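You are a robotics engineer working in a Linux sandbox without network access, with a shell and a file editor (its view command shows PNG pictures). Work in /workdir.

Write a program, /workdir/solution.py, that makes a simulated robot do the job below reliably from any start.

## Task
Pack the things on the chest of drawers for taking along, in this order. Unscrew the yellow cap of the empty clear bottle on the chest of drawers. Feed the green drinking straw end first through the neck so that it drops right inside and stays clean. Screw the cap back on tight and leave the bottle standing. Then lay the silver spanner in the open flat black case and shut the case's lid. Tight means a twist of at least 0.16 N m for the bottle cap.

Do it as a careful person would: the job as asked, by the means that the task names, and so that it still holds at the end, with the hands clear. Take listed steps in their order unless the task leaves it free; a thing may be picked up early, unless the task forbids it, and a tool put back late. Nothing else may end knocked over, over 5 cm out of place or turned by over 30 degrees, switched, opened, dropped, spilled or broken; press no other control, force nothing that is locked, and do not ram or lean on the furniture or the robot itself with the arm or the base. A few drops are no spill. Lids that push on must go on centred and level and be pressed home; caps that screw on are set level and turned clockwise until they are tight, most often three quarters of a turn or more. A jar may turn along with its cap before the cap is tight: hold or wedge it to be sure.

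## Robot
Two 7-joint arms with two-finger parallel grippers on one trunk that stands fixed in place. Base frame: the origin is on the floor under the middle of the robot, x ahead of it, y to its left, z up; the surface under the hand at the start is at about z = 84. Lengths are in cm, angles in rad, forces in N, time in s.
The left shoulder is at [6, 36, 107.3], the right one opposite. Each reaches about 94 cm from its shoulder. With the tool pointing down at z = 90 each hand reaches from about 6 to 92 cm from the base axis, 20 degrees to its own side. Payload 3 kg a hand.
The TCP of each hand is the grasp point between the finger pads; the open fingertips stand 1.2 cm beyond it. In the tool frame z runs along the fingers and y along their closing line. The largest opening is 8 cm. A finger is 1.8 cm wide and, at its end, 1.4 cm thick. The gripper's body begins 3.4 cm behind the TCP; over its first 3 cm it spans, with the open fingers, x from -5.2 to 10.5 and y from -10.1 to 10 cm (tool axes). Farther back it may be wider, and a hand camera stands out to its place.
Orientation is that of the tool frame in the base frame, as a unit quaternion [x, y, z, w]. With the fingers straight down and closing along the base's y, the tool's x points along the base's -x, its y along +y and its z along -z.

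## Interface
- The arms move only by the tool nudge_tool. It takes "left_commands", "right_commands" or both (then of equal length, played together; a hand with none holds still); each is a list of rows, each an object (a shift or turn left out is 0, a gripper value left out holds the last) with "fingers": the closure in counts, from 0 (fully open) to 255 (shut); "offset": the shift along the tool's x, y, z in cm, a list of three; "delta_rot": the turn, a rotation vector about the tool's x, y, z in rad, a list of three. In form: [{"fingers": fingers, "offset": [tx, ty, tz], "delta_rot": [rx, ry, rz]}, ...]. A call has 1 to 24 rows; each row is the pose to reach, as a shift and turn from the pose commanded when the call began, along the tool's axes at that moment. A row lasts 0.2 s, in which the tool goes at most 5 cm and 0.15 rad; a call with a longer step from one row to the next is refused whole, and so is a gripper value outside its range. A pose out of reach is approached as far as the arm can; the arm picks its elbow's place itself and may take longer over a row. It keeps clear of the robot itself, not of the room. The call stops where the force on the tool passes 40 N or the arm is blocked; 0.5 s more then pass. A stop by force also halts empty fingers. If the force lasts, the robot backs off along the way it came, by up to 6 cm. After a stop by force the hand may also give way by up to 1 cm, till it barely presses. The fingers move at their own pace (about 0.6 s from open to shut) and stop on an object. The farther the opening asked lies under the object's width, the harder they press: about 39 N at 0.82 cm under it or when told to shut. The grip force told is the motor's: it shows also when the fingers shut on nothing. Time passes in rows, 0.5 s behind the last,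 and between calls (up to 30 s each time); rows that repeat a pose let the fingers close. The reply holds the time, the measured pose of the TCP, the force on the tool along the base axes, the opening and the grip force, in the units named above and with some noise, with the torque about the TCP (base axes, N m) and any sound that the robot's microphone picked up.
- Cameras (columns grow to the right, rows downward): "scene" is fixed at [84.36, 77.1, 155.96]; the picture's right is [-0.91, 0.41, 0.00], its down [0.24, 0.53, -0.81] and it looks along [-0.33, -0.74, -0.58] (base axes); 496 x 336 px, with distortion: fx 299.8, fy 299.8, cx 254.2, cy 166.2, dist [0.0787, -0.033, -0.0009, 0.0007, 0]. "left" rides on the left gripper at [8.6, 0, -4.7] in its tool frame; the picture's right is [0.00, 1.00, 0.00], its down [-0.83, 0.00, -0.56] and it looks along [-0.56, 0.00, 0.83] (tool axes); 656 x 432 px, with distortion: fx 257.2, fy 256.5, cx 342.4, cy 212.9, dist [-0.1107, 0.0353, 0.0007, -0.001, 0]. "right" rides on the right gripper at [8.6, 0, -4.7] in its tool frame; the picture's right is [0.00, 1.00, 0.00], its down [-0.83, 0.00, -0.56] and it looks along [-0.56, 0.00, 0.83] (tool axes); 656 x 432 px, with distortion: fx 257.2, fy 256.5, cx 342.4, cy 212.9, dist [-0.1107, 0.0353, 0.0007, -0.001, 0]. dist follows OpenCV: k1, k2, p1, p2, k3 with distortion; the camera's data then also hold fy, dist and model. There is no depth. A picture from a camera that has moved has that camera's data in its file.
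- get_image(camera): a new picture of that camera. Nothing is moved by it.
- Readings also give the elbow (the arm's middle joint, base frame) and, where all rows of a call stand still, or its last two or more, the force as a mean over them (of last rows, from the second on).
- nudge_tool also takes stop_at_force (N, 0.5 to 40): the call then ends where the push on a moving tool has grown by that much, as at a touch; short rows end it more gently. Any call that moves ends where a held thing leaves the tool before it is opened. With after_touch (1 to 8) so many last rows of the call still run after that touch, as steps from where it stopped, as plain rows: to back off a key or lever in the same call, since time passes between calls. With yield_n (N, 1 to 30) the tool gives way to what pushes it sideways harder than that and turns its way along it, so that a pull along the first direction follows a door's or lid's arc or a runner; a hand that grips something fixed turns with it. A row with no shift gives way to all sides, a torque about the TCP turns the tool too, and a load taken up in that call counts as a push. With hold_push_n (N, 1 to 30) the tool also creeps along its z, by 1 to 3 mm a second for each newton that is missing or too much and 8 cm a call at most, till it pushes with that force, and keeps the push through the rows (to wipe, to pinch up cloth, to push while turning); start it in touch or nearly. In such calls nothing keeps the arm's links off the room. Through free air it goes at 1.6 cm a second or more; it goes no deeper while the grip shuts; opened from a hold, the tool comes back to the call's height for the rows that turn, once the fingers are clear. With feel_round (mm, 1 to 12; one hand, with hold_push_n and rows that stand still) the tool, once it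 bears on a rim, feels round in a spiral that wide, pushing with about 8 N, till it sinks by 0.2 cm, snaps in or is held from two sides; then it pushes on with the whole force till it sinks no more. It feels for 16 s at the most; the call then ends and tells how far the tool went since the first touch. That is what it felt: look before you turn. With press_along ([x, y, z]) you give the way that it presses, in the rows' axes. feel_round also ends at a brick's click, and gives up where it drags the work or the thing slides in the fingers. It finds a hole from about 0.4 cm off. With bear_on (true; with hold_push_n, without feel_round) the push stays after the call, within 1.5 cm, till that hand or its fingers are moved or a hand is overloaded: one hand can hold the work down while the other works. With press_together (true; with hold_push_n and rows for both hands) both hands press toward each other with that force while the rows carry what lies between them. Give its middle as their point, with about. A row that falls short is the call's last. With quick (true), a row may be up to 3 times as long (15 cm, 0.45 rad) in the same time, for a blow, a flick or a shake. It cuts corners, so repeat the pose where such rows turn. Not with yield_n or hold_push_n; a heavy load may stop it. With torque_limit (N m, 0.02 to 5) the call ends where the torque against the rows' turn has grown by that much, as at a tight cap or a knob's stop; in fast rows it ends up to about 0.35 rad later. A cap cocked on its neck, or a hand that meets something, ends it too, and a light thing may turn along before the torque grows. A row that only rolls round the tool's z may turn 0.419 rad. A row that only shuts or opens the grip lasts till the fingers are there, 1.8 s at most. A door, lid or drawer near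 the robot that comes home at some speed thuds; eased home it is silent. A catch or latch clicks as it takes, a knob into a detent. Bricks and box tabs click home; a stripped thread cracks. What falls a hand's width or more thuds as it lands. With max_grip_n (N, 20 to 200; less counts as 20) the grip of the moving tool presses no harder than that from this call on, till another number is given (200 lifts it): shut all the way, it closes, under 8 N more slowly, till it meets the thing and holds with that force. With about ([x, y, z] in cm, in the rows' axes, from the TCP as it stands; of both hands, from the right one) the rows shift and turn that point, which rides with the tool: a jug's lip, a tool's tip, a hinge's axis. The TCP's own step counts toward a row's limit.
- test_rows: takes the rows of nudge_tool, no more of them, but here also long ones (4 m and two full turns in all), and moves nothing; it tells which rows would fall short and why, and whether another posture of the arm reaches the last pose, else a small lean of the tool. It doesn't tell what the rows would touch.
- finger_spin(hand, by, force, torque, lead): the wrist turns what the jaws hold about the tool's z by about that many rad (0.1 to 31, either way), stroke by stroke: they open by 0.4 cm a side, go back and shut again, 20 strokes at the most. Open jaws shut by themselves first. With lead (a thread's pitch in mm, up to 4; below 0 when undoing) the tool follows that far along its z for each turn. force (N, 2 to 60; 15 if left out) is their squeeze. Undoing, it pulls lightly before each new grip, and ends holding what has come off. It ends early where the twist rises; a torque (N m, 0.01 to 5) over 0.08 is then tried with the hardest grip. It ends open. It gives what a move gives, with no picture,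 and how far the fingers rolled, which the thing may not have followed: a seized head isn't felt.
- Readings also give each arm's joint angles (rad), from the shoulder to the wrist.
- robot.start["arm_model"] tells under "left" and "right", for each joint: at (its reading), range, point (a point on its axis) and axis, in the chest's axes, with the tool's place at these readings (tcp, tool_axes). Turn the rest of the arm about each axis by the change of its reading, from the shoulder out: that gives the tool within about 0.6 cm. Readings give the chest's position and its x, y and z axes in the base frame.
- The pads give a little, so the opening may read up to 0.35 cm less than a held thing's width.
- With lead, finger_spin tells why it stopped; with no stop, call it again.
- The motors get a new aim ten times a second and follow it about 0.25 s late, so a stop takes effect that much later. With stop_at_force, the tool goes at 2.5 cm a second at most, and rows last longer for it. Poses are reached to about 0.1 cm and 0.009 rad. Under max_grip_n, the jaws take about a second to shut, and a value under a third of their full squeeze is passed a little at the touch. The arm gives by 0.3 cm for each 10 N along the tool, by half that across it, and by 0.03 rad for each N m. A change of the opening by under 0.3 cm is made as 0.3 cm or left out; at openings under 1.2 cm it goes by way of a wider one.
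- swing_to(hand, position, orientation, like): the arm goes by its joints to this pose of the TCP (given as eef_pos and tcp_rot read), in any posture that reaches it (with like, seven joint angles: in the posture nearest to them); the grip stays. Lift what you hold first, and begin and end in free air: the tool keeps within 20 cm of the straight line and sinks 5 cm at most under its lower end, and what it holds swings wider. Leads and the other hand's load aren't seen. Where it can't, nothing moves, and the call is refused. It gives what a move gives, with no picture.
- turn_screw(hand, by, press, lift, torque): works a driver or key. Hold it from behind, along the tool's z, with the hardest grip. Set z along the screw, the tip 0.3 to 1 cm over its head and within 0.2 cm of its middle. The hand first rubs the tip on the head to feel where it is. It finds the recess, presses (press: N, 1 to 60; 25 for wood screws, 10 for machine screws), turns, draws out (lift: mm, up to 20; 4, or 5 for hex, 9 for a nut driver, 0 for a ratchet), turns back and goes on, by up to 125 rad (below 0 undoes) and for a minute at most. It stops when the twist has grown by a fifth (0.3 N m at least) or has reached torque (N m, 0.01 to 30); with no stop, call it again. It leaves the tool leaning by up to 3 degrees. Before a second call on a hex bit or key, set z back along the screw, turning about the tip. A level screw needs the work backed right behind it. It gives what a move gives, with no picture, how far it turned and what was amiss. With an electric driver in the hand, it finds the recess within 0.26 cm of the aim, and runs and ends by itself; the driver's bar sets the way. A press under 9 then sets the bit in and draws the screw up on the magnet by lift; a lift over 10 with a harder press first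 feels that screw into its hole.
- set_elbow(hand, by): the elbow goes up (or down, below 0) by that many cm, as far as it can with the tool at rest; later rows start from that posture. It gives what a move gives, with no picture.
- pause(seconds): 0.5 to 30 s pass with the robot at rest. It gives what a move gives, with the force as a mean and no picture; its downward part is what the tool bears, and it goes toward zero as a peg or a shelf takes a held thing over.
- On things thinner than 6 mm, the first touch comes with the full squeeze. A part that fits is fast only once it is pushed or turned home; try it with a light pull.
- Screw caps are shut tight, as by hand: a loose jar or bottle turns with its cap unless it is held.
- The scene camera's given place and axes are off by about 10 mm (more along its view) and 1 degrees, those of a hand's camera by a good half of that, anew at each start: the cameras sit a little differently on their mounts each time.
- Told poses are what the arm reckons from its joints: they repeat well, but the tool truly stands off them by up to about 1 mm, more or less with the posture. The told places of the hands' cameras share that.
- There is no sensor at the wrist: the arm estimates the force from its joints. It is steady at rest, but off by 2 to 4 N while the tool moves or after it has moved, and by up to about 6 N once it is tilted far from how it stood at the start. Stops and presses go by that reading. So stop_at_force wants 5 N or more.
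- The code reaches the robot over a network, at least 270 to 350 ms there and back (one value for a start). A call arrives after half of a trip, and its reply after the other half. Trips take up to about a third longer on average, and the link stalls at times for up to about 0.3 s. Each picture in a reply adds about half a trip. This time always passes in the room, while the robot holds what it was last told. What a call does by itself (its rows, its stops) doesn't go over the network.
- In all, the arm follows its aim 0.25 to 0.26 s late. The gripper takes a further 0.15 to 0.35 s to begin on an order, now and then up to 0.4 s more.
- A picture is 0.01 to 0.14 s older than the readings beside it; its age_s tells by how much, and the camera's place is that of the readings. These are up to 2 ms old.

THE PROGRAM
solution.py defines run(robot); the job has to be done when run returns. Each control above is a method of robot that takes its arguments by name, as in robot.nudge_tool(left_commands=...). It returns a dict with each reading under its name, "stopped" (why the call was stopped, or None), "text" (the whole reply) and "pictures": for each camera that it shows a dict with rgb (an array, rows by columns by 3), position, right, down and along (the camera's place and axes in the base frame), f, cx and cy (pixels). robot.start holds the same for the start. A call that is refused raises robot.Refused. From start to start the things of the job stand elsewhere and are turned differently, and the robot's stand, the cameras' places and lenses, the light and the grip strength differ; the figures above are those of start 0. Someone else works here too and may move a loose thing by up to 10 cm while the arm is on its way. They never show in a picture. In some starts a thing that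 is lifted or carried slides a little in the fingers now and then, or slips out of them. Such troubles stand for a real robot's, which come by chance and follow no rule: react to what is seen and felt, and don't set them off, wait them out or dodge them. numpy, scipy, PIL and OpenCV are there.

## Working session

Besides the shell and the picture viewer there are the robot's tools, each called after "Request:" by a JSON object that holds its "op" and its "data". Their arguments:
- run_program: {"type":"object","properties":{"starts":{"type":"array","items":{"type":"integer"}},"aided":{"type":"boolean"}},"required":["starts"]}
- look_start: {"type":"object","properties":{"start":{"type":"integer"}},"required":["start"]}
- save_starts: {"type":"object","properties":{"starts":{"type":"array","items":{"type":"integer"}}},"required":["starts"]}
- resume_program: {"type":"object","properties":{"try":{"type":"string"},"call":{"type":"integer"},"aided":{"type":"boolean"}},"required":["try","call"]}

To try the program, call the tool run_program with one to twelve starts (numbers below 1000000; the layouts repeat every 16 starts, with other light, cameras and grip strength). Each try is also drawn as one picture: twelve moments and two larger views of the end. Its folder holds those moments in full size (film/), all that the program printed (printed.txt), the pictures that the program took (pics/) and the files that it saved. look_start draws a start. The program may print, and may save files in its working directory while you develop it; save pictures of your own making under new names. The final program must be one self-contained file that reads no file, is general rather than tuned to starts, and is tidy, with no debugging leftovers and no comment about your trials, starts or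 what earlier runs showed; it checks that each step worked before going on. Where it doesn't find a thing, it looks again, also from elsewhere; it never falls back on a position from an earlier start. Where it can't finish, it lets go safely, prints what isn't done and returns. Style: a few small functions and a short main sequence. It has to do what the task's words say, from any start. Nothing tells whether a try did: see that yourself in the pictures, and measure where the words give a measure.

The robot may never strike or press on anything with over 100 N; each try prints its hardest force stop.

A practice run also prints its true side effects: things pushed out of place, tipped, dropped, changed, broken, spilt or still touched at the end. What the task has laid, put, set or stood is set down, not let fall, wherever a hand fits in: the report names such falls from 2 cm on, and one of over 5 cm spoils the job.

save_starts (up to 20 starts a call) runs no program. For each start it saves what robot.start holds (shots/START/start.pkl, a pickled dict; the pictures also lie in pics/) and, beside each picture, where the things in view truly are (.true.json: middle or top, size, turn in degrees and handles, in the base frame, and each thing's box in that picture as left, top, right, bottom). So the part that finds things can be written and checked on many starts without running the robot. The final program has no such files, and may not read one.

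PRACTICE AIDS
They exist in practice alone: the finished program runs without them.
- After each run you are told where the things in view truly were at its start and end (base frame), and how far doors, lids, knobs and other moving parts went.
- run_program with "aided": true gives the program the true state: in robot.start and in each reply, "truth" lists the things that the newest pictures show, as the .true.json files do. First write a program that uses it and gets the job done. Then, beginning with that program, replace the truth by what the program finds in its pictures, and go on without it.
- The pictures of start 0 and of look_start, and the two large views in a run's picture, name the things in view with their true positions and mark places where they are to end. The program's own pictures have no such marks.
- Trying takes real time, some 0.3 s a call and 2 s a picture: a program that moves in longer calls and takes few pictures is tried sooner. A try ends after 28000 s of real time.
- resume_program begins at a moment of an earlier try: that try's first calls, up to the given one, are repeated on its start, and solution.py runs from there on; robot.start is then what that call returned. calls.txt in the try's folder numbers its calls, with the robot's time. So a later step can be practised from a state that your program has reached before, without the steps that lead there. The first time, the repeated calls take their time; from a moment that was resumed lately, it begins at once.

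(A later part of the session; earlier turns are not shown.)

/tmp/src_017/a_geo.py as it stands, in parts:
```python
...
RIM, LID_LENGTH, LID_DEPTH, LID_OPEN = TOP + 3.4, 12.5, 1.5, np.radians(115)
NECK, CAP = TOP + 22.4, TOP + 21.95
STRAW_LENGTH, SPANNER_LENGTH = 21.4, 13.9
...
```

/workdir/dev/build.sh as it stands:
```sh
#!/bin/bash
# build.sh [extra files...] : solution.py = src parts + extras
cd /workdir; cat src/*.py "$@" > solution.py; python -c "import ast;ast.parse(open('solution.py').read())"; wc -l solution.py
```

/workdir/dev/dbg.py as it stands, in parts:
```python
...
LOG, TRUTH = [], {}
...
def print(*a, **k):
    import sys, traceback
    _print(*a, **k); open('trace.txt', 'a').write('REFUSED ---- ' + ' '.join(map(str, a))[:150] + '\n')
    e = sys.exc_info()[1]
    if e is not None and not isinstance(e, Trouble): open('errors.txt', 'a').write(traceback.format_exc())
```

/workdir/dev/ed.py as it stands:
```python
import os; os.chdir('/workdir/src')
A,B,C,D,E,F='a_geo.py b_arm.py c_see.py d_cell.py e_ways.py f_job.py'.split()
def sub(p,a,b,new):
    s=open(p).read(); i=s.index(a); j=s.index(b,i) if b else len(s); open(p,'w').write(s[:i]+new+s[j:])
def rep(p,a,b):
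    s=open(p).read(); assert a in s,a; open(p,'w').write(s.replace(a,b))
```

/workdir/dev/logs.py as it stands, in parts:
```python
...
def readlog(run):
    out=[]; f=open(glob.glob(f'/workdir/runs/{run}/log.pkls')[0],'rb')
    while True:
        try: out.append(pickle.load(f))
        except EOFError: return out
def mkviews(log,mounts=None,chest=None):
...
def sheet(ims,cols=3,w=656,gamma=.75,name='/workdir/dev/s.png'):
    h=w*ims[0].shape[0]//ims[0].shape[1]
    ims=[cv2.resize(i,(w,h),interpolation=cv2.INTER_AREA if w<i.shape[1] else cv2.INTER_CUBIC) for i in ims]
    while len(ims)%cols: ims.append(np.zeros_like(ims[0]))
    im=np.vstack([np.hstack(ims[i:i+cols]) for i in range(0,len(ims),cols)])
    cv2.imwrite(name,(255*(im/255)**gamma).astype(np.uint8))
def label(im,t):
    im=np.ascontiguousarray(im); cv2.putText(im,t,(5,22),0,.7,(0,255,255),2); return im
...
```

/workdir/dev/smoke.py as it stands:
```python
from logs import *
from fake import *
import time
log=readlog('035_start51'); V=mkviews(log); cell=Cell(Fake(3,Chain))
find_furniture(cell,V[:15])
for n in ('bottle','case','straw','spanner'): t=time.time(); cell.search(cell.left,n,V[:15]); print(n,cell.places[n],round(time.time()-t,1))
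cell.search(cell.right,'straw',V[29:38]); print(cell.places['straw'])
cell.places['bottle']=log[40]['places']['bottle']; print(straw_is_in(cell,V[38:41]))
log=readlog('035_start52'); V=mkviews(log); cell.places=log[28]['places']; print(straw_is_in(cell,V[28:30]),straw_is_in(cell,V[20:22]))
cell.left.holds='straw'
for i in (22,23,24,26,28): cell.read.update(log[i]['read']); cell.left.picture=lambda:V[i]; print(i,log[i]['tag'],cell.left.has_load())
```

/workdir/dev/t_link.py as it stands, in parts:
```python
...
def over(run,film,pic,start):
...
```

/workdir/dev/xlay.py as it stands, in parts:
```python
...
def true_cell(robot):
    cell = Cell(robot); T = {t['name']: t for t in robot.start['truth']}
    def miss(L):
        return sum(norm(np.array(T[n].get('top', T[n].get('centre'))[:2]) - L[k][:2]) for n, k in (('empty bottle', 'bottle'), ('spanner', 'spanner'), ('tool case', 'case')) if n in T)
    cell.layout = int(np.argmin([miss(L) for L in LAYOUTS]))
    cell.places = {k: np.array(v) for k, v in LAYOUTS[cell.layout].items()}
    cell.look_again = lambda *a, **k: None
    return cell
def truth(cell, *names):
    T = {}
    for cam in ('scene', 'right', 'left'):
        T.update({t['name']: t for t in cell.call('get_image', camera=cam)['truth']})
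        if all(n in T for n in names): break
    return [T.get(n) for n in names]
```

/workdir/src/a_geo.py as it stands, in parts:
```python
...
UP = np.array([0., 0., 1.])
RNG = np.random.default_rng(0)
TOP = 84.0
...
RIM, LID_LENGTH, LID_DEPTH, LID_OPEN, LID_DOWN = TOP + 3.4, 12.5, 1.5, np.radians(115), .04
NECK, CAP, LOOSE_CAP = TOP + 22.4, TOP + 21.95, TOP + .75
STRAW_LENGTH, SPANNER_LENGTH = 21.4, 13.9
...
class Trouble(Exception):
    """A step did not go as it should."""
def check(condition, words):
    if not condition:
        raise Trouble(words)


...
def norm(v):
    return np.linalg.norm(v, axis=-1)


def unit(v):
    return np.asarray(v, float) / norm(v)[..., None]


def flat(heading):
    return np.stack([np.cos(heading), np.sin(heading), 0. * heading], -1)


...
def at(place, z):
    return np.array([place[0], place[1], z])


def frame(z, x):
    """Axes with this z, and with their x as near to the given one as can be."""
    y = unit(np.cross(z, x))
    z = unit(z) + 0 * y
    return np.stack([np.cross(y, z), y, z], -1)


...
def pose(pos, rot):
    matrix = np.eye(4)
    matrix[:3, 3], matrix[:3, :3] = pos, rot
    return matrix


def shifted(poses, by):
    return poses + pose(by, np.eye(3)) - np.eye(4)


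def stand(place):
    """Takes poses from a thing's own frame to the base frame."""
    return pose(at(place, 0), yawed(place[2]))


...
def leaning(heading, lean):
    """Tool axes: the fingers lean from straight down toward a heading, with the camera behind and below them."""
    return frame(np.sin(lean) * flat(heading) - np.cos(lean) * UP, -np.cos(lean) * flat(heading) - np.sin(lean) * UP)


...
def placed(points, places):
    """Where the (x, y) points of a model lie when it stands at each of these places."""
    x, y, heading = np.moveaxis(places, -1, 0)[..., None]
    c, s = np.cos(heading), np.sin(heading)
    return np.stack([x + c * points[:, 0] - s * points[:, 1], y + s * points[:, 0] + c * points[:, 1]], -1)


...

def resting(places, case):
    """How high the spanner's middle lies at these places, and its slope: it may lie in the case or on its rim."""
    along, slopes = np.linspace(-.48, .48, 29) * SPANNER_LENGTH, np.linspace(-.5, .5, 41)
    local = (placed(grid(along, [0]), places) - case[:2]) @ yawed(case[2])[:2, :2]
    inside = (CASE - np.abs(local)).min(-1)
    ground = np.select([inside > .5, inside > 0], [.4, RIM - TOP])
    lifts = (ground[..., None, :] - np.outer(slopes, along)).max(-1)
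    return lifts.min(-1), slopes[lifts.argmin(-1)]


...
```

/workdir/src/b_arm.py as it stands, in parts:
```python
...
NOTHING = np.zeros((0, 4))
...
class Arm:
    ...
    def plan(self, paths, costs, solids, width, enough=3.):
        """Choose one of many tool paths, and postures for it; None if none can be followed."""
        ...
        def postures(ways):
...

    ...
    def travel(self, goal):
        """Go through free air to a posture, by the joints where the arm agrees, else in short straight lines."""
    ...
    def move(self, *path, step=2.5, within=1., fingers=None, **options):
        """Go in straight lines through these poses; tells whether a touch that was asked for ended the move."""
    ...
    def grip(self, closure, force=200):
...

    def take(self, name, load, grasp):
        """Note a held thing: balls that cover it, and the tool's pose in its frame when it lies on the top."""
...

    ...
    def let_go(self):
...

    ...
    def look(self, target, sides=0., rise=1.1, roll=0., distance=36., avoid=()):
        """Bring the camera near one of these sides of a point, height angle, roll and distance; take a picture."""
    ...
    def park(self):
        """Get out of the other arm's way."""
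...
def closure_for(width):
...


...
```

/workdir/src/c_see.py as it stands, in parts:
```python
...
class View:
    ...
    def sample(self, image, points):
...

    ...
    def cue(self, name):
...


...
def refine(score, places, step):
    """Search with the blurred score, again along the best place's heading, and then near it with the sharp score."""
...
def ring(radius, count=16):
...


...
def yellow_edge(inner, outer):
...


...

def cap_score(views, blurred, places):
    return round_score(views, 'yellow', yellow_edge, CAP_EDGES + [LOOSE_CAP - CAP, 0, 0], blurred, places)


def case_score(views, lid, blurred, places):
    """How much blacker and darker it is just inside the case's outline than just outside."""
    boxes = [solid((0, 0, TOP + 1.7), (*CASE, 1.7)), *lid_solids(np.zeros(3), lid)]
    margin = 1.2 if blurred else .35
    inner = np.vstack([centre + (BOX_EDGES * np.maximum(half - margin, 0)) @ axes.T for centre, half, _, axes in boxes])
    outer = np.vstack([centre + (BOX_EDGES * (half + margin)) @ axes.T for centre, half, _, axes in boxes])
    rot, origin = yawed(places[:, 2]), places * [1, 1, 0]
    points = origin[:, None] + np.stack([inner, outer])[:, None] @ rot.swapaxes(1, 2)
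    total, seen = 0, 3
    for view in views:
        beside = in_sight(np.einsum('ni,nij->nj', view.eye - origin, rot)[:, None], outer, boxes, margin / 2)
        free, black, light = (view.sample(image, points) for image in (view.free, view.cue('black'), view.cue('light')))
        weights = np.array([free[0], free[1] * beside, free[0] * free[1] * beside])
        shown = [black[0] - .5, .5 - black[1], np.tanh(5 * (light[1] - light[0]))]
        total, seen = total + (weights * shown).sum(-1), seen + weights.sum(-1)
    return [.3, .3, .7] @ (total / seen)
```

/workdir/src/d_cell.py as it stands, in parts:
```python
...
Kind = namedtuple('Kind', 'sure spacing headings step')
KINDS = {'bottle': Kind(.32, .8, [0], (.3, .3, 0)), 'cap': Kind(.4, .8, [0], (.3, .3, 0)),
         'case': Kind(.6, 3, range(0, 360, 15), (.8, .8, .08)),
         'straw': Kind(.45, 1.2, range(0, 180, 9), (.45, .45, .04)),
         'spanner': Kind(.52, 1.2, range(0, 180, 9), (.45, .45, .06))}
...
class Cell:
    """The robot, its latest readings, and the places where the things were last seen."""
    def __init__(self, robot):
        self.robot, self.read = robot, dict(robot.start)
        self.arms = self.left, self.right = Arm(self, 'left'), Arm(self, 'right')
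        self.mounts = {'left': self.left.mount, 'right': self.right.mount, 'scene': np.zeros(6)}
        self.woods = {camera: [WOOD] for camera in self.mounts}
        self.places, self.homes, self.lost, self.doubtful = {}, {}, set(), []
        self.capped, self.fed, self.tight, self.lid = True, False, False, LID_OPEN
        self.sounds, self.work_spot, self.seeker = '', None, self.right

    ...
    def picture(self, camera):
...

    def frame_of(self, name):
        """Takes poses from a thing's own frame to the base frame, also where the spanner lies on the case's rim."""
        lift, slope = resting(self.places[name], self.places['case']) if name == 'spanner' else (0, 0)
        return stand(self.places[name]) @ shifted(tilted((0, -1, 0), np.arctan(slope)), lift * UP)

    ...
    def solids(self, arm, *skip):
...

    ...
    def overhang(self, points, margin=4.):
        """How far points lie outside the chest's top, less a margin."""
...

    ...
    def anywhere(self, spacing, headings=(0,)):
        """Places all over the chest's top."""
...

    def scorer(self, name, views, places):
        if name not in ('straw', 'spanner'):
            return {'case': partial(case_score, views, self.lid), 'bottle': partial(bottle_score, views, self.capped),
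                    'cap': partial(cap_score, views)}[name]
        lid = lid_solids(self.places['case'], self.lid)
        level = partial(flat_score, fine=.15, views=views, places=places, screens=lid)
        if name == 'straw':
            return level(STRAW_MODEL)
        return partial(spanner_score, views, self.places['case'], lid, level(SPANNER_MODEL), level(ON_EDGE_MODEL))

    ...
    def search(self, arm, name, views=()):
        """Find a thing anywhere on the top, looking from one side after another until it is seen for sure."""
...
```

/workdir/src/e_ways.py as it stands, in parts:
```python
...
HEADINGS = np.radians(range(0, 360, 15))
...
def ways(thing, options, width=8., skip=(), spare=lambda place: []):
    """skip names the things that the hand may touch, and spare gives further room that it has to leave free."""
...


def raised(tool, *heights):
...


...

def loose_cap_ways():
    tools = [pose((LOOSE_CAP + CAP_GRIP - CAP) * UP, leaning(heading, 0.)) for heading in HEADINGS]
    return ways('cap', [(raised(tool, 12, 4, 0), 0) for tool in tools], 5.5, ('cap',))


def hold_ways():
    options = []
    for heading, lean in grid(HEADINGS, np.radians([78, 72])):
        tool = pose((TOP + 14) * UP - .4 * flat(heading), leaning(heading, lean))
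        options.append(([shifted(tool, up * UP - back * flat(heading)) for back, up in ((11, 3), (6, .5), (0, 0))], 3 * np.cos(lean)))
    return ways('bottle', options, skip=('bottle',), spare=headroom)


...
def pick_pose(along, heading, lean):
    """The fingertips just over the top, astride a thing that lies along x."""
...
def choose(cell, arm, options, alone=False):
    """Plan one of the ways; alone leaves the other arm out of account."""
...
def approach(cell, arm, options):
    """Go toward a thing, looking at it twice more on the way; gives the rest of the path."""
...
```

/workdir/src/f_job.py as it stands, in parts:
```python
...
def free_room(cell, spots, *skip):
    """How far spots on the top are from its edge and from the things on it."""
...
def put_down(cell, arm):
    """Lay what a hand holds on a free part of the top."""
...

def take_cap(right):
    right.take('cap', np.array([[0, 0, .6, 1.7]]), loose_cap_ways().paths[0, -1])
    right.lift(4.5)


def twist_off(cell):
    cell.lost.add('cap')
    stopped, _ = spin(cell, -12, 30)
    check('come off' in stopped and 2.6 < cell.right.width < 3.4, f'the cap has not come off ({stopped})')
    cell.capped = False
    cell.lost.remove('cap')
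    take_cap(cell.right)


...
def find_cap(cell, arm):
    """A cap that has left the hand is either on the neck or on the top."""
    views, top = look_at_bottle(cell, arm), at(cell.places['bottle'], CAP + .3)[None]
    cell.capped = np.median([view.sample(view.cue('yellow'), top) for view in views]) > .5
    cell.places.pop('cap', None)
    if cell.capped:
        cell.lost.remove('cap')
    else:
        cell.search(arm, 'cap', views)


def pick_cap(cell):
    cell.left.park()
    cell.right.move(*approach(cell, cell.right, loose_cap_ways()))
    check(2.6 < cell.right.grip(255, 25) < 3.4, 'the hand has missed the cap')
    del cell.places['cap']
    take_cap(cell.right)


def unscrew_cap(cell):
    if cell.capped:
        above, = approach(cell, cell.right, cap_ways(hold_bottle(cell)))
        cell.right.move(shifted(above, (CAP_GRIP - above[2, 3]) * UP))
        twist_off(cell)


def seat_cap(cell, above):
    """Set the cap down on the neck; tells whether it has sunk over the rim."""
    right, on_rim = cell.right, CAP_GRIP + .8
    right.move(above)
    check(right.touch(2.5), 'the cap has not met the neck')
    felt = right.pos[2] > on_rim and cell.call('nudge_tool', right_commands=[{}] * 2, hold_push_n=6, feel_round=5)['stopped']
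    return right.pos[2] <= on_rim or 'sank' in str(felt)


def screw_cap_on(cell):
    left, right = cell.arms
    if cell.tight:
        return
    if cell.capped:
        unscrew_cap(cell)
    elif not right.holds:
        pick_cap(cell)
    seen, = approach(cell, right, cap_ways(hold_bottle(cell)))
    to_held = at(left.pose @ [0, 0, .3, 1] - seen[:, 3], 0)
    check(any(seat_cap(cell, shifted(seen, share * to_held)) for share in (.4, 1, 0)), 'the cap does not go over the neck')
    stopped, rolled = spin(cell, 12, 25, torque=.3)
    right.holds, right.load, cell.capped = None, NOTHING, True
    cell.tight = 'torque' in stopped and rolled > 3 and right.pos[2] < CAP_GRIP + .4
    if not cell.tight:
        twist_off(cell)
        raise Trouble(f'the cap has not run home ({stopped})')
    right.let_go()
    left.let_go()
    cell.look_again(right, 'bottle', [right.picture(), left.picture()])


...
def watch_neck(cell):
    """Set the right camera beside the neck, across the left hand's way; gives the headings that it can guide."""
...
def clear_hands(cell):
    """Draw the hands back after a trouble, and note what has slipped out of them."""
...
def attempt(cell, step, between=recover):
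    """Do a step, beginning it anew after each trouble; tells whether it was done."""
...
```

```bash
cd /workdir/dev; cat xlay.py | cut -c1-220 | tail -22; cat > x_cap.py <<'E'

def run(robot):
    cell = true_cell(robot); left, right = cell.arms
    left.park()
    attempt(cell, unscrew_cap)
    left.let_go(); left.park()
    for n in range(9):
        watch_neck(cell)
        p, tilt = right.pos, np.degrees(np.arccos(-right.pose[2, 2]))
        right.holds, right.load = None, NOTHING
        right.grip(closure_for(3.8)); right.grip(0)
        right.look(at(p, TOP), 0, 1.3, 0, 40)
        t = TRUTH.get('bottle cap')
        if t['t'] != cell.read['t'] or t['middle'][2] < 80:
            print('lost', p.round(), round(tilt), cell.overhang(p, 20)); return
        m = np.array(t['middle']); cell.places['cap'] = at(m, 0)
        right.look(m, 0, .9, 0, 18)
        print(f"{len(LOG)-1}:h{p[2]-84:.0f} t{tilt:.0f} d{norm((m-p)[:2]):.0f} z{m[2]}", end='; ')
        ch = choose(cell, right, loose_cap_ways())
        if not ch: return
        right.travel(ch.postures[0]); right.move(*(cell.frame_of('cap') @ loose_cap_ways().paths[ch.index]), fingers=closure_for(5.5))
        right.grip(255, 25); del cell.places['cap']; take_cap(right)
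E
cd ..; dev/build.sh dev/dbg.py dev/xlay.py dev/x_cap.py
```

```text
LAYOUTS = [{'chest': [74.495, 9.58, -0.785], 'fan': [92.88, 24.146, -0.785], 'bottle': [65.0, 5.4, 0.0], 'straw': [74.0, 24.5, 0.785], 'spanner': [58.5, 18.2, 1.082], 'case': [56.5, -10.4, -2.077]}, {'chest': [78.095, 6.
def true_cell(robot):
    cell = Cell(robot); T = {t['name']: t for t in robot.start['truth']}
    def miss(L):
        return sum(norm(np.array(T[n].get('top', T[n].get('centre'))[:2]) - L[k][:2]) for n, k in (('empty bottle', 'bottle'), ('spanner', 'spanner'), ('tool case', 'case')) if n in T)
    cell.layout = int(np.argmin([miss(L) for L in LAYOUTS]))
    cell.places = {k: np.array(v) for k, v in LAYOUTS[cell.layout].items()}
    cell.look_again = lambda *a, **k: None
    return cell
def truth(cell, *names):
    T = {}
    for cam in ('scene', 'right', 'left'):
        T.update({t['name']: t for t in cell.call('get_image', camera=cam)['truth']})
        if all(n in T for n in names): break
    return [T.get(n) for n in names]
1728 solution.py
```

Request:
{"op": "run_program", "data": {"starts": [0,10,12,15], "aided": true}}

```text
start 0: the program crashed; ended at 87 s after 30 calls; force stops 0; side effects: none; picture: runs/052_start0/film.png
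truly, at the start (base frame, cm): empty bottle middle [65.0, 5.4, 95.2], turned 145.0 degrees; drinking straw middle [74.0, 24.5, 84.3], turned 135.0 degrees; spare bottle top [65.0, 5.4, 84.4], turned 145.0 degrees; spanner middle [58.5, 18.2, 84.3], turned 62.0 degrees; tool case top [56.5, -10.4, 84.4], turned -119.0 degrees; tool case lid middle [65.6, -15.4, 92.8], turned to 115.0 degrees (shut 0.0, open 115.0); bottle cap middle [65.0, 5.4, 106.0], turned 145.0 degrees
truly, at the end (base frame, cm): empty bottle middle [64.9, 5.4, 95.2], turned 142.0 degrees; drinking straw middle [74.0, 24.5, 84.3], turned 135.0 degrees; spare bottle top [64.9, 5.4, 84.4], turned 142.0 degrees; spanner middle [58.5, 18.2, 84.3], turned 62.0 degrees; tool case top [56.5, -10.4, 84.4], turned -119.0 degrees; tool case lid middle [65.6, -15.4, 92.8], turned to 115.0 degrees (shut 0.0, open 115.0); bottle cap middle [53.0, -16.9, 85.9], turned 22.0 degrees; tool case middle [56.5, -10.4, 85.7], turned -119.0 degrees; desk fan plug middle [95.3, -1.9, 104.0], turned -135.0 degrees
truly, parts that move: tool case lid turns from 0 (shut) to 115 (open) degrees: 115 at the start, 115 to 115 on the way, 115 at the end; top chest drawer slides from 0 (shut) to 343 (open) mm: 0 at the start, 0 to 0 on the way, 0 at the end; desk fan speed dial turns from 0 (shut) to 120 (open) degrees: 0 at the start, 0 to 0 on the way, 0 at the end; desk fan vanes turns from 0 (shut) to 180 (open) degrees: 0 at the start, 0 to 0 on the way, 0 at the end
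Traceback (most recent call last):
  File "solution.py", line 1720, in run
    if t['t'] != cell.read['t'] or t['middle'][2] < 80:
                                   ~^^^^^^^^^^
KeyError: 'middle'

start 10: the program crashed; ended at 108 s after 37 calls; force stops 0; side effects: spare bottle was pushed out of place; picture: runs/052_start10/film.png
truly, at the start (base frame, cm): empty bottle middle [63.6, 7.8, 95.2], turned -29.0 degrees; drinking straw middle [81.1, 17.5, 84.3], turned 135.0 degrees; spare bottle top [63.6, 7.8, 84.4], turned -29.0 degrees; spanner middle [75.4, -3.1, 84.3], turned -35.0 degrees; tool case top [69.6, -19.0, 84.4], turned -86.0 degrees; tool case lid middle [80.0, -18.2, 92.8], turned to 115.0 degrees (shut 0.0, open 115.0); bottle cap middle [63.6, 7.8, 106.0], turned -29.0 degrees
truly, at the end (base frame, cm): empty bottle middle [59.3, -1.2, 95.2], turned -28.0 degrees; drinking straw middle [81.1, 17.5, 84.3], turned 135.0 degrees; spare bottle top [59.3, -1.2, 84.4], turned -28.0 degrees; spanner middle [75.4, -3.1, 84.3], turned -35.0 degrees; tool case top [69.6, -19.0, 84.4], turned -86.0 degrees; tool case lid middle [80.0, -18.2, 92.8], turned to 115.0 degrees (shut 0.0, open 115.0); bottle cap middle [64.7, -11.3, 86.0], turned -173.0 degrees; tool case middle [69.6, -19.0, 85.7], turned -86.0 degrees; desk fan plug middle [102.3, -9.0, 104.0], turned -135.0 degrees
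truly, parts that move: tool case lid turns from 0 (shut) to 115 (open) degrees: 115 at the start, 115 to 115 on the way, 115 at the end; desk fan vanes turns from 0 (shut) to 180 (open) degrees: 0 at the start, 0 to 0 on the way, 0 at the end; top chest drawer slides from 0 (shut) to 343 (open) mm: 0 at the start, 0 to 0 on the way, 0 at the end; desk fan speed dial turns from 0 (shut) to 120 (open) degrees: 0 at the start, 0 to 0 on the way, 0 at the end
Traceback (most recent call last):
  File "solution.py", line 1720, in run
    if t['t'] != cell.read['t'] or t['middle'][2] < 80:
                                   ~^^^^^^^^^^
KeyError: 'middle'

start 12: the program ran to its end; ended at 100 s after 33 calls; force stops 0; side effects: spare bottle was pushed out of place; picture: runs/052_start12/film.png
truly, at the start (base frame, cm): empty bottle middle [73.4, -1.7, 95.2], turned -28.0 degrees; drinking straw middle [81.1, 17.5, 84.3], turned 135.0 degrees; spare bottle top [73.4, -1.7, 84.4], turned -28.0 degrees; spanner middle [55.4, -6.2, 84.3], turned 14.0 degrees; tool case top [65.8, -14.8, 84.4], turned -135.0 degrees; tool case lid middle [73.1, -22.2, 92.8], turned to 115.0 degrees (shut 0.0, open 115.0); bottle cap middle [73.4, -1.7, 106.0], turned -28.0 degrees
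truly, at the end (base frame, cm): 
truly, parts that move: tool case lid turns from 0 (shut) to 115 (open) degrees: 115 at the start, 115 to 115 on the way, 115 at the end; desk fan vanes turns from 0 (shut) to 180 (open) degrees: 0 at the start, 0 to 0 on the way, 0 at the end; desk fan speed dial turns from 0 (shut) to 120 (open) degrees: 0 at the start, 0 to 0 on the way, 0 at the end; top chest drawer slides from 0 (shut) to 343 (open) mm: 0 at the start, 0 to 0 on the way, 0 at the end
lost [ 71. -10. 123.] 34 0.0

start 15: the program crashed; ended at 104 s after 37 calls; force stops 0; side effects: spare bottle was pushed out of place; picture: runs/052_start15/film.png
truly, at the start (base frame, cm): empty bottle middle [70.4, 9.8, 95.2], turned 35.0 degrees; drinking straw middle [74.0, 24.5, 84.3], turned 135.0 degrees; spare bottle top [70.4, 9.8, 84.4], turned 35.0 degrees; spanner middle [43.6, 4.7, 84.3], turned -104.0 degrees; tool case top [57.1, -15.1, 84.4], turned 122.0 degrees; tool case lid middle [48.4, -20.6, 92.8], turned to 115.0 degrees (shut 0.0, open 115.0); bottle cap middle [70.4, 9.8, 106.0], turned 35.0 degrees; desk fan vanes middle [91.7, 26.1, 110.5], turned to 0.0 degrees (shut 0.0, open 180.0)
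truly, at the end (base frame, cm): empty bottle middle [56.4, 7.1, 95.2], turned 35.0 degrees; drinking straw middle [74.0, 24.5, 84.3], turned 135.0 degrees; spare bottle top [56.4, 7.1, 84.4], turned 35.0 degrees; spanner middle [43.6, 4.7, 84.3], turned -104.0 degrees; tool case top [57.1, -15.1, 84.4], turned 122.0 degrees; tool case lid middle [48.4, -20.6, 92.8], turned to 115.0 degrees (shut 0.0, open 115.0); bottle cap middle [67.8, 1.0, 84.7], turned -38.0 degrees; tool case middle [57.1, -15.1, 85.7], turned 122.0 degrees; desk fan plug middle [95.3, -1.9, 104.0], turned -135.0 degrees; desk fan vanes middle [91.7, 26.1, 110.5], turned to 0.0 degrees (shut 0.0, open 180.0); desk fan cord middle [97.8, 4.4, 87.8]
truly, parts that move: tool case lid turns from 0 (shut) to 115 (open) degrees: 115 at the start, 115 to 115 on the way, 115 at the end; desk fan vanes turns from 0 (shut) to 180 (open) degrees: 0 at the start, 0 to 0 on the way, 0 at the end; desk fan speed dial turns from 0 (shut) to 120 (open) degrees: 0 at the start, 0 to 0 on the way, 0 at the end; top chest drawer slides from 0 (shut) to 343 (open) mm: 0 at the start, 0 to 0 on the way, 0 at the end
Traceback (most recent call last):
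  File "solution.py", line 1720, in run
    if t['t'] != cell.read['t'] or t['middle'][2] < 80:
                                   ~^^^^^^^^^^
KeyError: 'middle'
```

```bash
cd /workdir/dev; cat > x_cap.py <<'E'

def run(robot):
    cell = true_cell(robot); left, right = cell.arms
    left.park()
    attempt(cell, unscrew_cap)
    left.let_go(); left.park()
    spots = cell.anywhere(2); spots = spots[norm(spots - at(right.shoulder, 0)) < 74]
    spot = spots[free_room(cell, spots).argmax()]
    print('spot', spot.round(), free_room(cell, spot[None]).round())
    for n in range(14):
        lean, h = (0., (12, 20, 27)[n % 3]) if cell.layout in (0, 2) else (.5, 39)
        paths = np.array([[pose(at(spot, TOP + h), leaning(heading, lean))] for heading in HEADINGS])
        ch = right.plan(paths, np.zeros(24), cell.solids(right), 3)
        right.travel(ch.postures[0])
        p = right.pos
        right.holds, right.load = None, NOTHING
        right.grip(closure_for(3.8)); right.grip(0)
        t, = truth(cell, 'bottle cap')
        if not t:
            right.look(at(p, TOP), 0, 1.3, 0, 40); t, = truth(cell, 'bottle cap')
        if not t or t['centre'][2] < 80:
            print('lost', h); return
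        m = np.array(t['centre']); cell.places['cap'] = at(m, 0)
        right.look(m, 0, .9, 0, 18)
        print(f"{len(LOG)-1}:h{h} d{norm((m-p)[:2]):.0f} z{m[2]}", end='; ')
        ch = choose(cell, right, loose_cap_ways())
        if not ch: return
        right.travel(ch.postures[0]); right.move(*(cell.frame_of('cap') @ loose_cap_ways().paths[ch.index]), fingers=closure_for(5.5))
        if right.grip(255, 25) < 2.6 or m[2] > 85.2: return
        del cell.places['cap']; take_cap(right)
E
cd ..; dev/build.sh dev/dbg.py dev/xlay.py dev/x_cap.py
```

```text
1736 solution.py
```

Request:
{"op": "run_program", "data": {"starts": [0,2,6,13], "aided": true}}

```text
start 0: the program ran to its end; ended at 110 s after 47 calls; force stops 0; side effects: none; picture: runs/053_start0/film.png
truly, at the start (base frame, cm): empty bottle middle [65.0, 5.4, 95.2], turned 145.0 degrees; drinking straw middle [74.0, 24.5, 84.3], turned 135.0 degrees; spare bottle top [65.0, 5.4, 84.4], turned 145.0 degrees; spanner middle [58.5, 18.2, 84.3], turned 62.0 degrees; tool case top [56.5, -10.4, 84.4], turned -119.0 degrees; tool case lid middle [65.6, -15.4, 92.8], turned to 115.0 degrees (shut 0.0, open 115.0); bottle cap middle [65.0, 5.4, 106.0], turned 145.0 degrees
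truly, at the end (base frame, cm): 
truly, parts that move: tool case lid turns from 0 (shut) to 115 (open) degrees: 115 at the start, 115 to 115 on the way, 115 at the end; top chest drawer slides from 0 (shut) to 343 (open) mm: 0 at the start, 0 to 0 on the way, 0 at the end; desk fan speed dial turns from 0 (shut) to 120 (open) degrees: 0 at the start, 0 to 0 on the way, 0 at the end; desk fan vanes turns from 0 (shut) to 180 (open) degrees: 0 at the start, 0 to 0 on the way, 0 at the end; second chest drawer slides from 0 (shut) to 343 (open) mm: 0 at the start, 0 to 0 on the way, 0 at the end
spot [48.  2.  0.] [7.]
0:h12 d3 z84.7; lost 20

start 2: the program ran to its end; ended at 135 s after 63 calls; force stops 0; side effects: spare bottle/cap was dropped, not set down; picture: runs/053_start2/film.png
truly, at the start (base frame, cm): empty bottle middle [74.8, -8.8, 95.2], turned 48.0 degrees; drinking straw middle [81.1, 17.5, 84.3], turned 135.0 degrees; spare bottle top [74.8, -8.8, 84.4], turned 48.0 degrees; spanner middle [56.7, -1.0, 84.3], turned 127.0 degrees; tool case top [62.8, -23.9, 84.4], turned 147.0 degrees; tool case lid middle [57.2, -32.6, 92.8], turned to 115.0 degrees (shut 0.0, open 115.0); bottle cap middle [74.8, -8.8, 106.0], turned 48.0 degrees
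truly, at the end (base frame, cm): 
truly, parts that move: tool case lid turns from 0 (shut) to 115 (open) degrees: 115 at the start, 115 to 115 on the way, 115 at the end; desk fan vanes turns from 0 (shut) to 180 (open) degrees: 0 at the start, 0 to 0 on the way, 0 at the end; desk fan speed dial turns from 0 (shut) to 120 (open) degrees: 0 at the start, 0 to 0 on the way, 0 at the end; top chest drawer slides from 0 (shut) to 343 (open) mm: 0 at the start, 0 to 0 on the way, 0 at the end; second chest drawer slides from 0 (shut) to 343 (open) mm: 0 at the start, 0 to 0 on the way, 0 at the end
spot [68.  2.  0.] [9.]
0:h12 d4 z84.7; 1:h20 d1 z84.7; lost 27

start 6: the program ran to its end; ended at 151 s after 72 calls; force stops 0; side effects: spare bottle/cap on the floor; spare bottle was pushed out of place; spare bottle/cap was dropped, not set down; picture: runs/053_start6/film.png
truly, at the start (base frame, cm): empty bottle middle [63.6, 16.3, 95.2], turned 95.0 degrees; drinking straw middle [77.6, 21.0, 84.3], turned 135.0 degrees; spare bottle top [63.6, 16.3, 84.4], turned 95.0 degrees; spanner middle [55.2, 1.3, 84.3], turned 65.0 degrees; tool case top [64.9, -19.9, 84.4], turned 73.0 degrees; tool case lid middle [55.0, -16.9, 92.8], turned to 115.0 degrees (shut 0.0, open 115.0); bottle cap middle [63.6, 16.3, 106.0], turned 95.0 degrees
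truly, at the end (base frame, cm): empty bottle middle [67.1, -0.7, 95.2], turned 94.0 degrees; drinking straw middle [77.6, 21.0, 84.3], turned 135.0 degrees; spare bottle top [67.1, -0.7, 84.4], turned 94.0 degrees; spanner middle [53.0, -6.4, 84.3], turned 66.0 degrees; tool case top [64.9, -19.9, 84.4], turned 73.0 degrees; tool case lid middle [55.0, -16.9, 92.8], turned to 115.0 degrees (shut 0.0, open 115.0); tool case middle [64.9, -19.9, 85.7], turned 73.0 degrees; desk fan vanes middle [95.3, 22.6, 110.5], turned to 0.0 degrees (shut 0.0, open 180.0); desk fan plug middle [98.8, -5.5, 104.0], turned -135.0 degrees
truly, parts that move: tool case lid turns from 0 (shut) to 115 (open) degrees: 115 at the start, 115 to 115 on the way, 115 at the end; desk fan vanes turns from 0 (shut) to 180 (open) degrees: 0 at the start, 0 to 0 on the way, 0 at the end; desk fan speed dial turns from 0 (shut) to 120 (open) degrees: 0 at the start, 0 to 0 on the way, 0 at the end; top chest drawer slides from 0 (shut) to 343 (open) mm: 0 at the start, 0 to 0 on the way, 0 at the end; second chest drawer slides from 0 (shut) to 343 (open) mm: 0 at the start, 0 to 0 on the way, 0 at the end
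spot [64.  8.  0.] [6.]
0:h39 d4 z84.7; 1:h39 d19 z84.7; lost 39

start 13: the program ran to its end; ended at 110 s after 42 calls; force stops 0; side effects: spare bottle was pushed out of place; picture: runs/053_start13/film.png
truly, at the start (base frame, cm): empty bottle middle [82.0, -7.1, 95.2], turned -55.0 degrees; drinking straw middle [81.1, 17.5, 84.3], turned 135.0 degrees; spare bottle top [82.0, -7.1, 84.4], turned -55.0 degrees; spanner middle [65.3, -3.9, 84.3], turned -74.0 degrees; tool case top [63.3, -25.5, 84.4], turned 155.0 degrees; tool case lid middle [59.0, -34.9, 92.8], turned to 115.0 degrees (shut 0.0, open 115.0); bottle cap middle [82.0, -7.1, 106.0], turned -55.0 degrees; tool case middle [63.3, -25.5, 85.7], turned 155.0 degrees
truly, at the end (base frame, cm): 
truly, parts that move: tool case lid turns from 0 (shut) to 115 (open) degrees: 115 at the start, 115 to 115 on the way, 115 at the end; desk fan vanes turns from 0 (shut) to 180 (open) degrees: 0 at the start, 0 to 0 on the way, 0 at the end; desk fan speed dial turns from 0 (shut) to 120 (open) degrees: 0 at the start, 0 to 0 on the way, 0 at the end; top chest drawer slides from 0 (shut) to 343 (open) mm: 0 at the start, 0 to 0 on the way, 0 at the end
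spot [ 76. -15.   0.] [8.]
lost 39
```

```bash
cd /workdir/dev; python - <<'E'
from logs import *
ims=[]
for run,idx in (('053_start0',[0,1]),('053_start2',[0,1,2]),('053_start6',[0,1]),('053_start13',[0]),('052_start12',[-1])):
    log=readlog(run)
    for i in idx: ims.append(label(log[i]['pic']['rgb'][:,:,::-1],f'{run} {i}'))
sheet(ims,3,520)
E
tail -8 ../runs/053_start0/trace.txt | cut -c1-170
```

```text
41 t104.2 truth R {'camera': 'right'} [47.83, 1.62, 104.0] F[1.7, 0.1, -1.1] w7.99 g0.1  pic1
42 t104.2 truth L {'camera': 'left'} [20.03, 59.96, 138.03] F[-1.2, 0.0, -0.8] w7.99 g0.0  pic1
43 t108.3 swing<travel<look R  [44.79, -1.1, 115.34] F[-0.3, 0.2, -1.6] w7.99 g0.1  dq0.01
44 t108.3 picture<picture<look R {'camera': 'right'} [44.79, -1.1, 115.34] F[-0.3, 0.2, -1.6] w7.99 g0.1  pic1
45 t108.3 truth R {'camera': 'scene'} [44.79, -1.1, 115.34] F[-0.3, 0.2, -1.6] w7.99 g0.1  pic2
46 t108.3 truth R {'camera': 'right'} [44.79, -1.1, 115.34] F[-0.3, 0.2, -1.6] w7.99 g0.1  pic2
47 t108.3 truth L {'camera': 'left'} [20.04, 59.97, 138.03] F[-0.5, -1.1, 0.0] w7.99 g0.1  pic2
REFUSED ---- lost 20
```

View /workdir/dev/s.png

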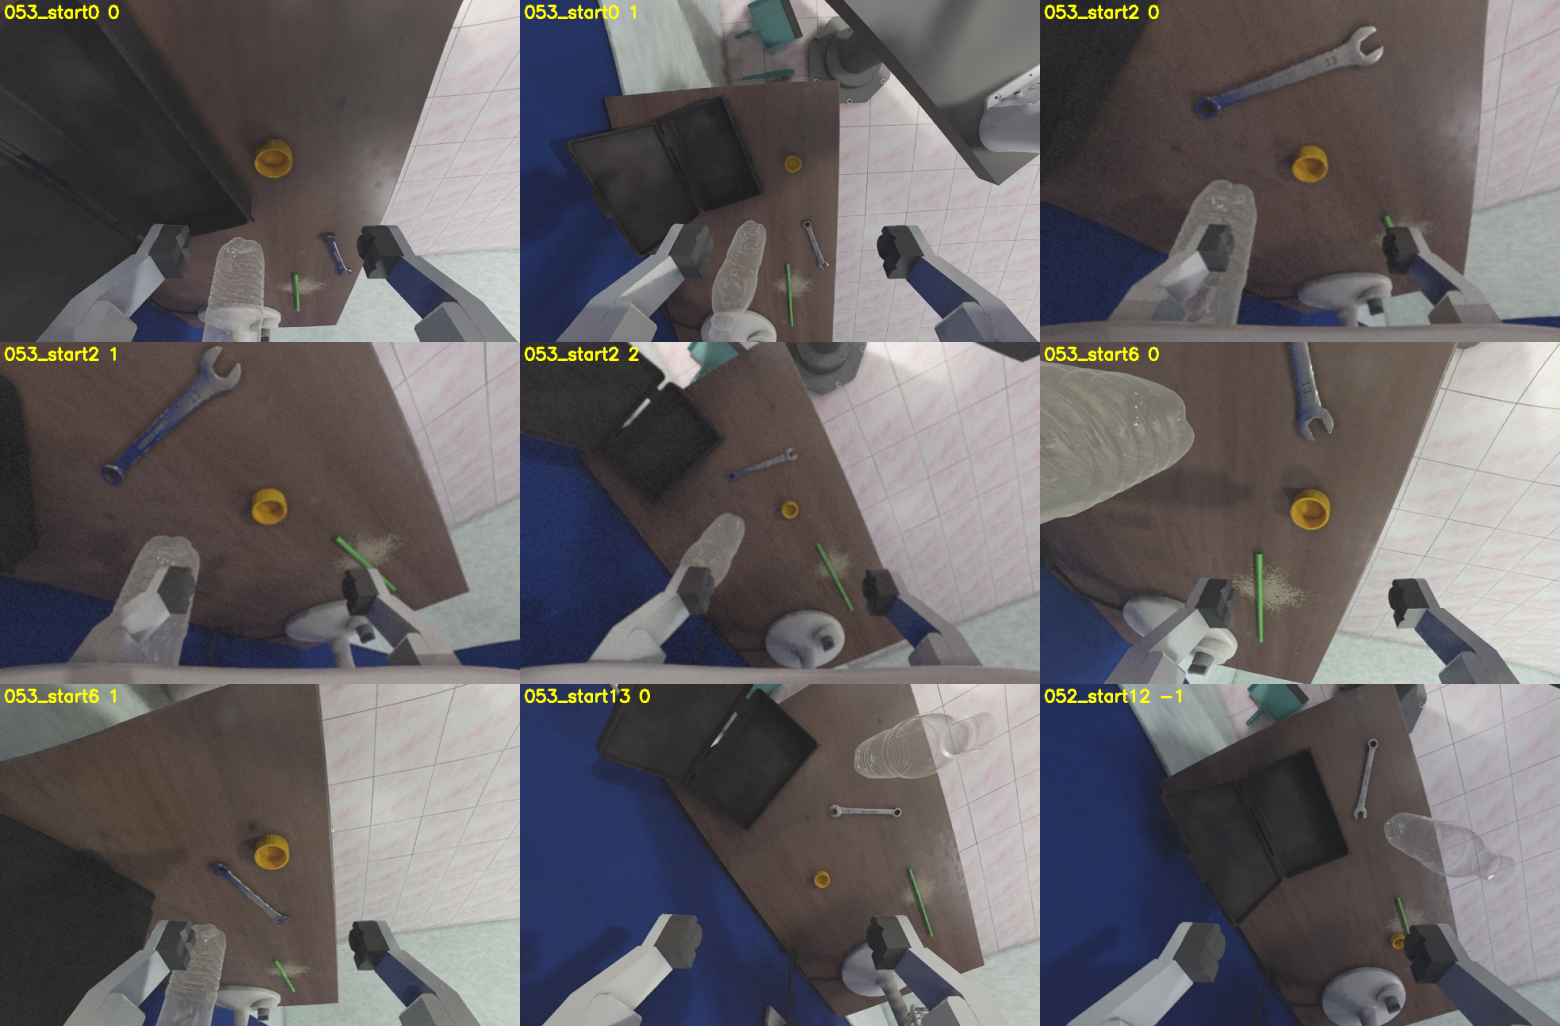

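```bash
cd /workdir/dev; cp -r ../src src_051; python - <<'E'
from ed import *
sub(A,'def resting(places, case):','    local = (placed(','''def resting(places, case, length=SPANNER_LENGTH):
    """How high a thing's middle lies at these places, and its slope: it may lie in the case or on its rim."""
    along, slopes = np.linspace(-.48, .48, 2 * round(length) + 1) * length, np.linspace(-.5, .5, 41)
''')
sub(C,'def cap_score(views, blurred, places):','\n\ndef case_score','''def cap_score(views, case, blurred, places):
    """How well the yellow fits the outline of a loose cap that lies flat or on its side."""
    axes = np.array([UP + 0 * places, flat(places[:, 2])])[:, :, None]
    heights = TOP + resting(places, case, 1)[0] + [[.75], [1.55]]
    middles = places * [1, 1, 0] + heights[..., None] * UP
    total, seen, step = 0, 8, .5 if blurred else .12
    for view in views:
        outward = ring(1) @ frame(view.eye - middles, view.axes[:, 0])[..., :2].swapaxes(-1, -2)
        along = (outward * axes).sum(-1, keepdims=True)
        edge = middles[:, :, None] + 1.55 * unit(outward - along * axes) + .75 * np.sign(along) * axes
        weight = view.sample(view.free, edge)
        shown = yellow_edge(*(view.sample(view.cue('yellow'), edge + side * outward) for side in (-step, step)))
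        total, seen = total + (weight * shown).sum(-1), seen + weight.sum(-1)
    return (total / seen).max(0)
''')
rep(D,"'cap': Kind(.4, .8, [0], (.3, .3, 0))","'cap': Kind(.4, 1, [0, 90], (.3, .3, .4))")
rep(D,"'cap': partial(cap_score, views)}","'cap': partial(cap_score, views, self.places.get('case'))}")
sub(D,'''        """Takes poses from a thing's own frame to the base frame, also where''','        return stand(self.places[name]) @','''        """Takes poses from a thing's own frame to the base frame, also where it lies in the case or on its rim."""
        length = {'spanner': SPANNER_LENGTH, 'cap': 1}.get(name)
        lift, slope = resting(self.places[name], self.places['case'], length) if length else (0, 0)
''')
rep(D,"self.capped, self.fed, self.tight, self.lid = True, False, False, LID_OPEN","self.capped, self.cap_fell, self.fed, self.tight, self.lid = True, False, False, False, LID_OPEN")
sub(E,'def loose_cap_ways():','\n\ndef hold_ways','''def loose_cap_ways():
    """Straight down on the cap, best with the fingers on its round wall if it lies on its side."""
    return ways('cap', [(raised(pick_pose(0, heading, 0.), 12, 4, 0), 4 * np.sin(heading) ** 2 + 3 * np.sin(2 * heading) ** 2)
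                        for heading in HEADINGS], 4.5, ('cap',))
''')
rep(A,"NECK, CAP, LOOSE_CAP = TOP + 22.4, TOP + 21.95, TOP + .75","NECK, CAP = TOP + 22.4, TOP + 21.95")
sub(F,'def take_cap(right):','\n\ndef twist_off','''def take_cap(arm):
    arm.take('cap', np.array([[0, 0, .6, 1.7]]), pick_pose(0, 0., 0.))
    arm.move(shifted(arm.pose, -4.5 * arm.pose[:3, 2]))
''')
rep(F,'''    else:
        cell.search(arm, 'cap', views)
''','''    else:
        cell.cap_fell = True
        cell.search(arm, 'cap', views)
''')
sub(F,'def pick_cap(cell):','\n\ndef unscrew_cap','''def pick_cap(cell):
    """A cap that has lain on its side is set down again aslant, so that it tips over."""
    right = cell.right
    cell.left.park()
    right.move(*approach(cell, right, loose_cap_ways()), step=1)
    check(1 < right.grip(255, 25) < 3.6, 'the hand has missed the cap')
    del cell.places['cap']
    take_cap(right)
    view = right.picture()
    if view.sample(view.cue('yellow'), right.pos + [1.4 * UP]) > .5 or abs(right.width - 3) > .3:
        right.grasp = pick_pose(0, 0., .75)
        cell.lost.add('cap')
        put_down(cell, right)
        raise Trouble('the cap lay on its side')


def turn_cap_over(cell):
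    """Pass the cap from the right hand to the left one, which lays it down the other way up."""
    left, right = cell.arms
    facing = np.array([raised(pose(1.1 * UP, leaning(side * np.pi / 2, 0.)), 7, 0) for side in (1, -1)])
    spots = cell.anywhere(3, np.radians(range(60, 151, 15)))
    clear_hands(cell)
    left.park()
    for spot in RNG.permutation(spots[cell.overhang(spots) == 0])[:200]:
        tool = pose(at(spot, TOP + RNG.uniform(15, 35)), leaning(spot[2], np.pi / 2))
        giving = right.plan(tool[None, None], np.zeros(1), cell.solids(right), 8.)
        taking = giving and left.plan(tool @ facing, np.zeros(2), cell.solids(left, 'right'), 8.)
        if taking and min(giving.room, taking.room) > 2:
            break
    check(taking, 'the hands cannot meet')
    right.travel(giving.postures[0])
    left.travel(taking.postures[0])
    left.retreat = [left.pose]
    left.move(*right.pose @ facing[taking.index], step=1, fingers=0)
    check(2.6 < left.grip(255, 25) < 3.4, 'the left hand has missed the cap')
    right.let_go()
    take_cap(left)
    right.park()
    put_down(cell, left)
''')
rep(F,'''    check(any(seat_cap(cell, shifted(seen, share * to_held)) for share in (.4, 1, 0)), 'the cap does not go over the neck')
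''','''    if not any(seat_cap(cell, shifted(seen, share * to_held)) for share in (.4, 1, 0)):
        if cell.cap_fell:
            turn_cap_over(cell)
        raise Trouble('the cap does not go over the neck')
''')
E
grep -n LOOSE_CAP ../src/*.py; cat > t_capsee.py <<'E'
from logs import *
import time
for run,idx,true in (('049_start96',range(40,46),(68.2,2.8)),('051_start112',None,(45.35,1.55)),('035_start60',None,None)):
    log=readlog(run)
    if idx is None: idx=[i for i,l in enumerate(log) if 'find_cap' in l['tag']][:6]
    log=log[:max(idx)+1]; V=mkviews(log)
    cell=Cell.__new__(Cell); cell.places=dict(log[-1]['places']); cell.lid=LID_OPEN; cell.capped=False
    k=KINDS['cap']; places=cell.anywhere(k.spacing,np.radians(k.headings))
    for n in (3,4,6):
        t=time.time(); sc=cell.scorer('cap',[V[i] for i in list(idx)[:n]],places)
        print(run,n,*refine(partial(cell.likelihood,'cap',sc),places,k.step),true,round(time.time()-t,1))
E
python t_capsee.py
```

```text
049_start96 3 [68.17  2.84 -0.32] 0.2638212740421295 (68.2, 2.8) 0.4
049_start96 4 [68.19  2.84 -0.32] 0.2051345258951187 (68.2, 2.8) 0.5
049_start96 6 [68.14  2.88  0.57] 0.1376248449087143 (68.2, 2.8) 0.7
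051_start112 3 [45.38  1.57  0.37] 0.676873505115509 (45.35, 1.55) 0.4
051_start112 4 [45.38  1.57  0.02] 0.6768592596054077 (45.35, 1.55) 0.3
051_start112 6 [45.38  1.57 -1.29] 0.6768247485160828 (45.35, 1.55) 0.5
035_start60 3 [40.95 -9.18  0.  ] 0.0 None 0.4
035_start60 4 [40.36 -9.18  0.  ] 0.0 None 0.5
035_start60 6 [35.9  -9.18  0.  ] 0.0 None 0.7
```

```bash
cd /workdir && ls && wc -l src/*.py && cat dev/build.sh && cd dev && python smoke.py 2>&1 | tail -20
```

```text
dev
pics
runs
shots
solution.py
src
start0
  269 src/a_geo.py
  220 src/b_arm.py
  287 src/c_see.py
  193 src/d_cell.py
  177 src/e_ways.py
  558 src/f_job.py
 1704 total
#!/bin/bash
# build.sh [extra files...] : solution.py = src parts + extras
cd /workdir; cat src/*.py "$@" > solution.py; python -c "import ast;ast.parse(open('solution.py').read())"; wc -l solution.py
bottle [58.62 11.53  0.  ] 2.5
case [67.91 -9.47  0.62] 6.5
straw [77.56 20.93  0.79] 1.8
spanner [44.4  -3.89  1.03] 7.6
[73.33 14.93  1.15]
False
True False
22 look_again<approach<pick_straw<feed_stra False
23 look_again<approach<pick_straw<feed_stra True
24 feed_straw<attempt True
26 feed_straw<attempt True
28 feed_straw<attempt False
```

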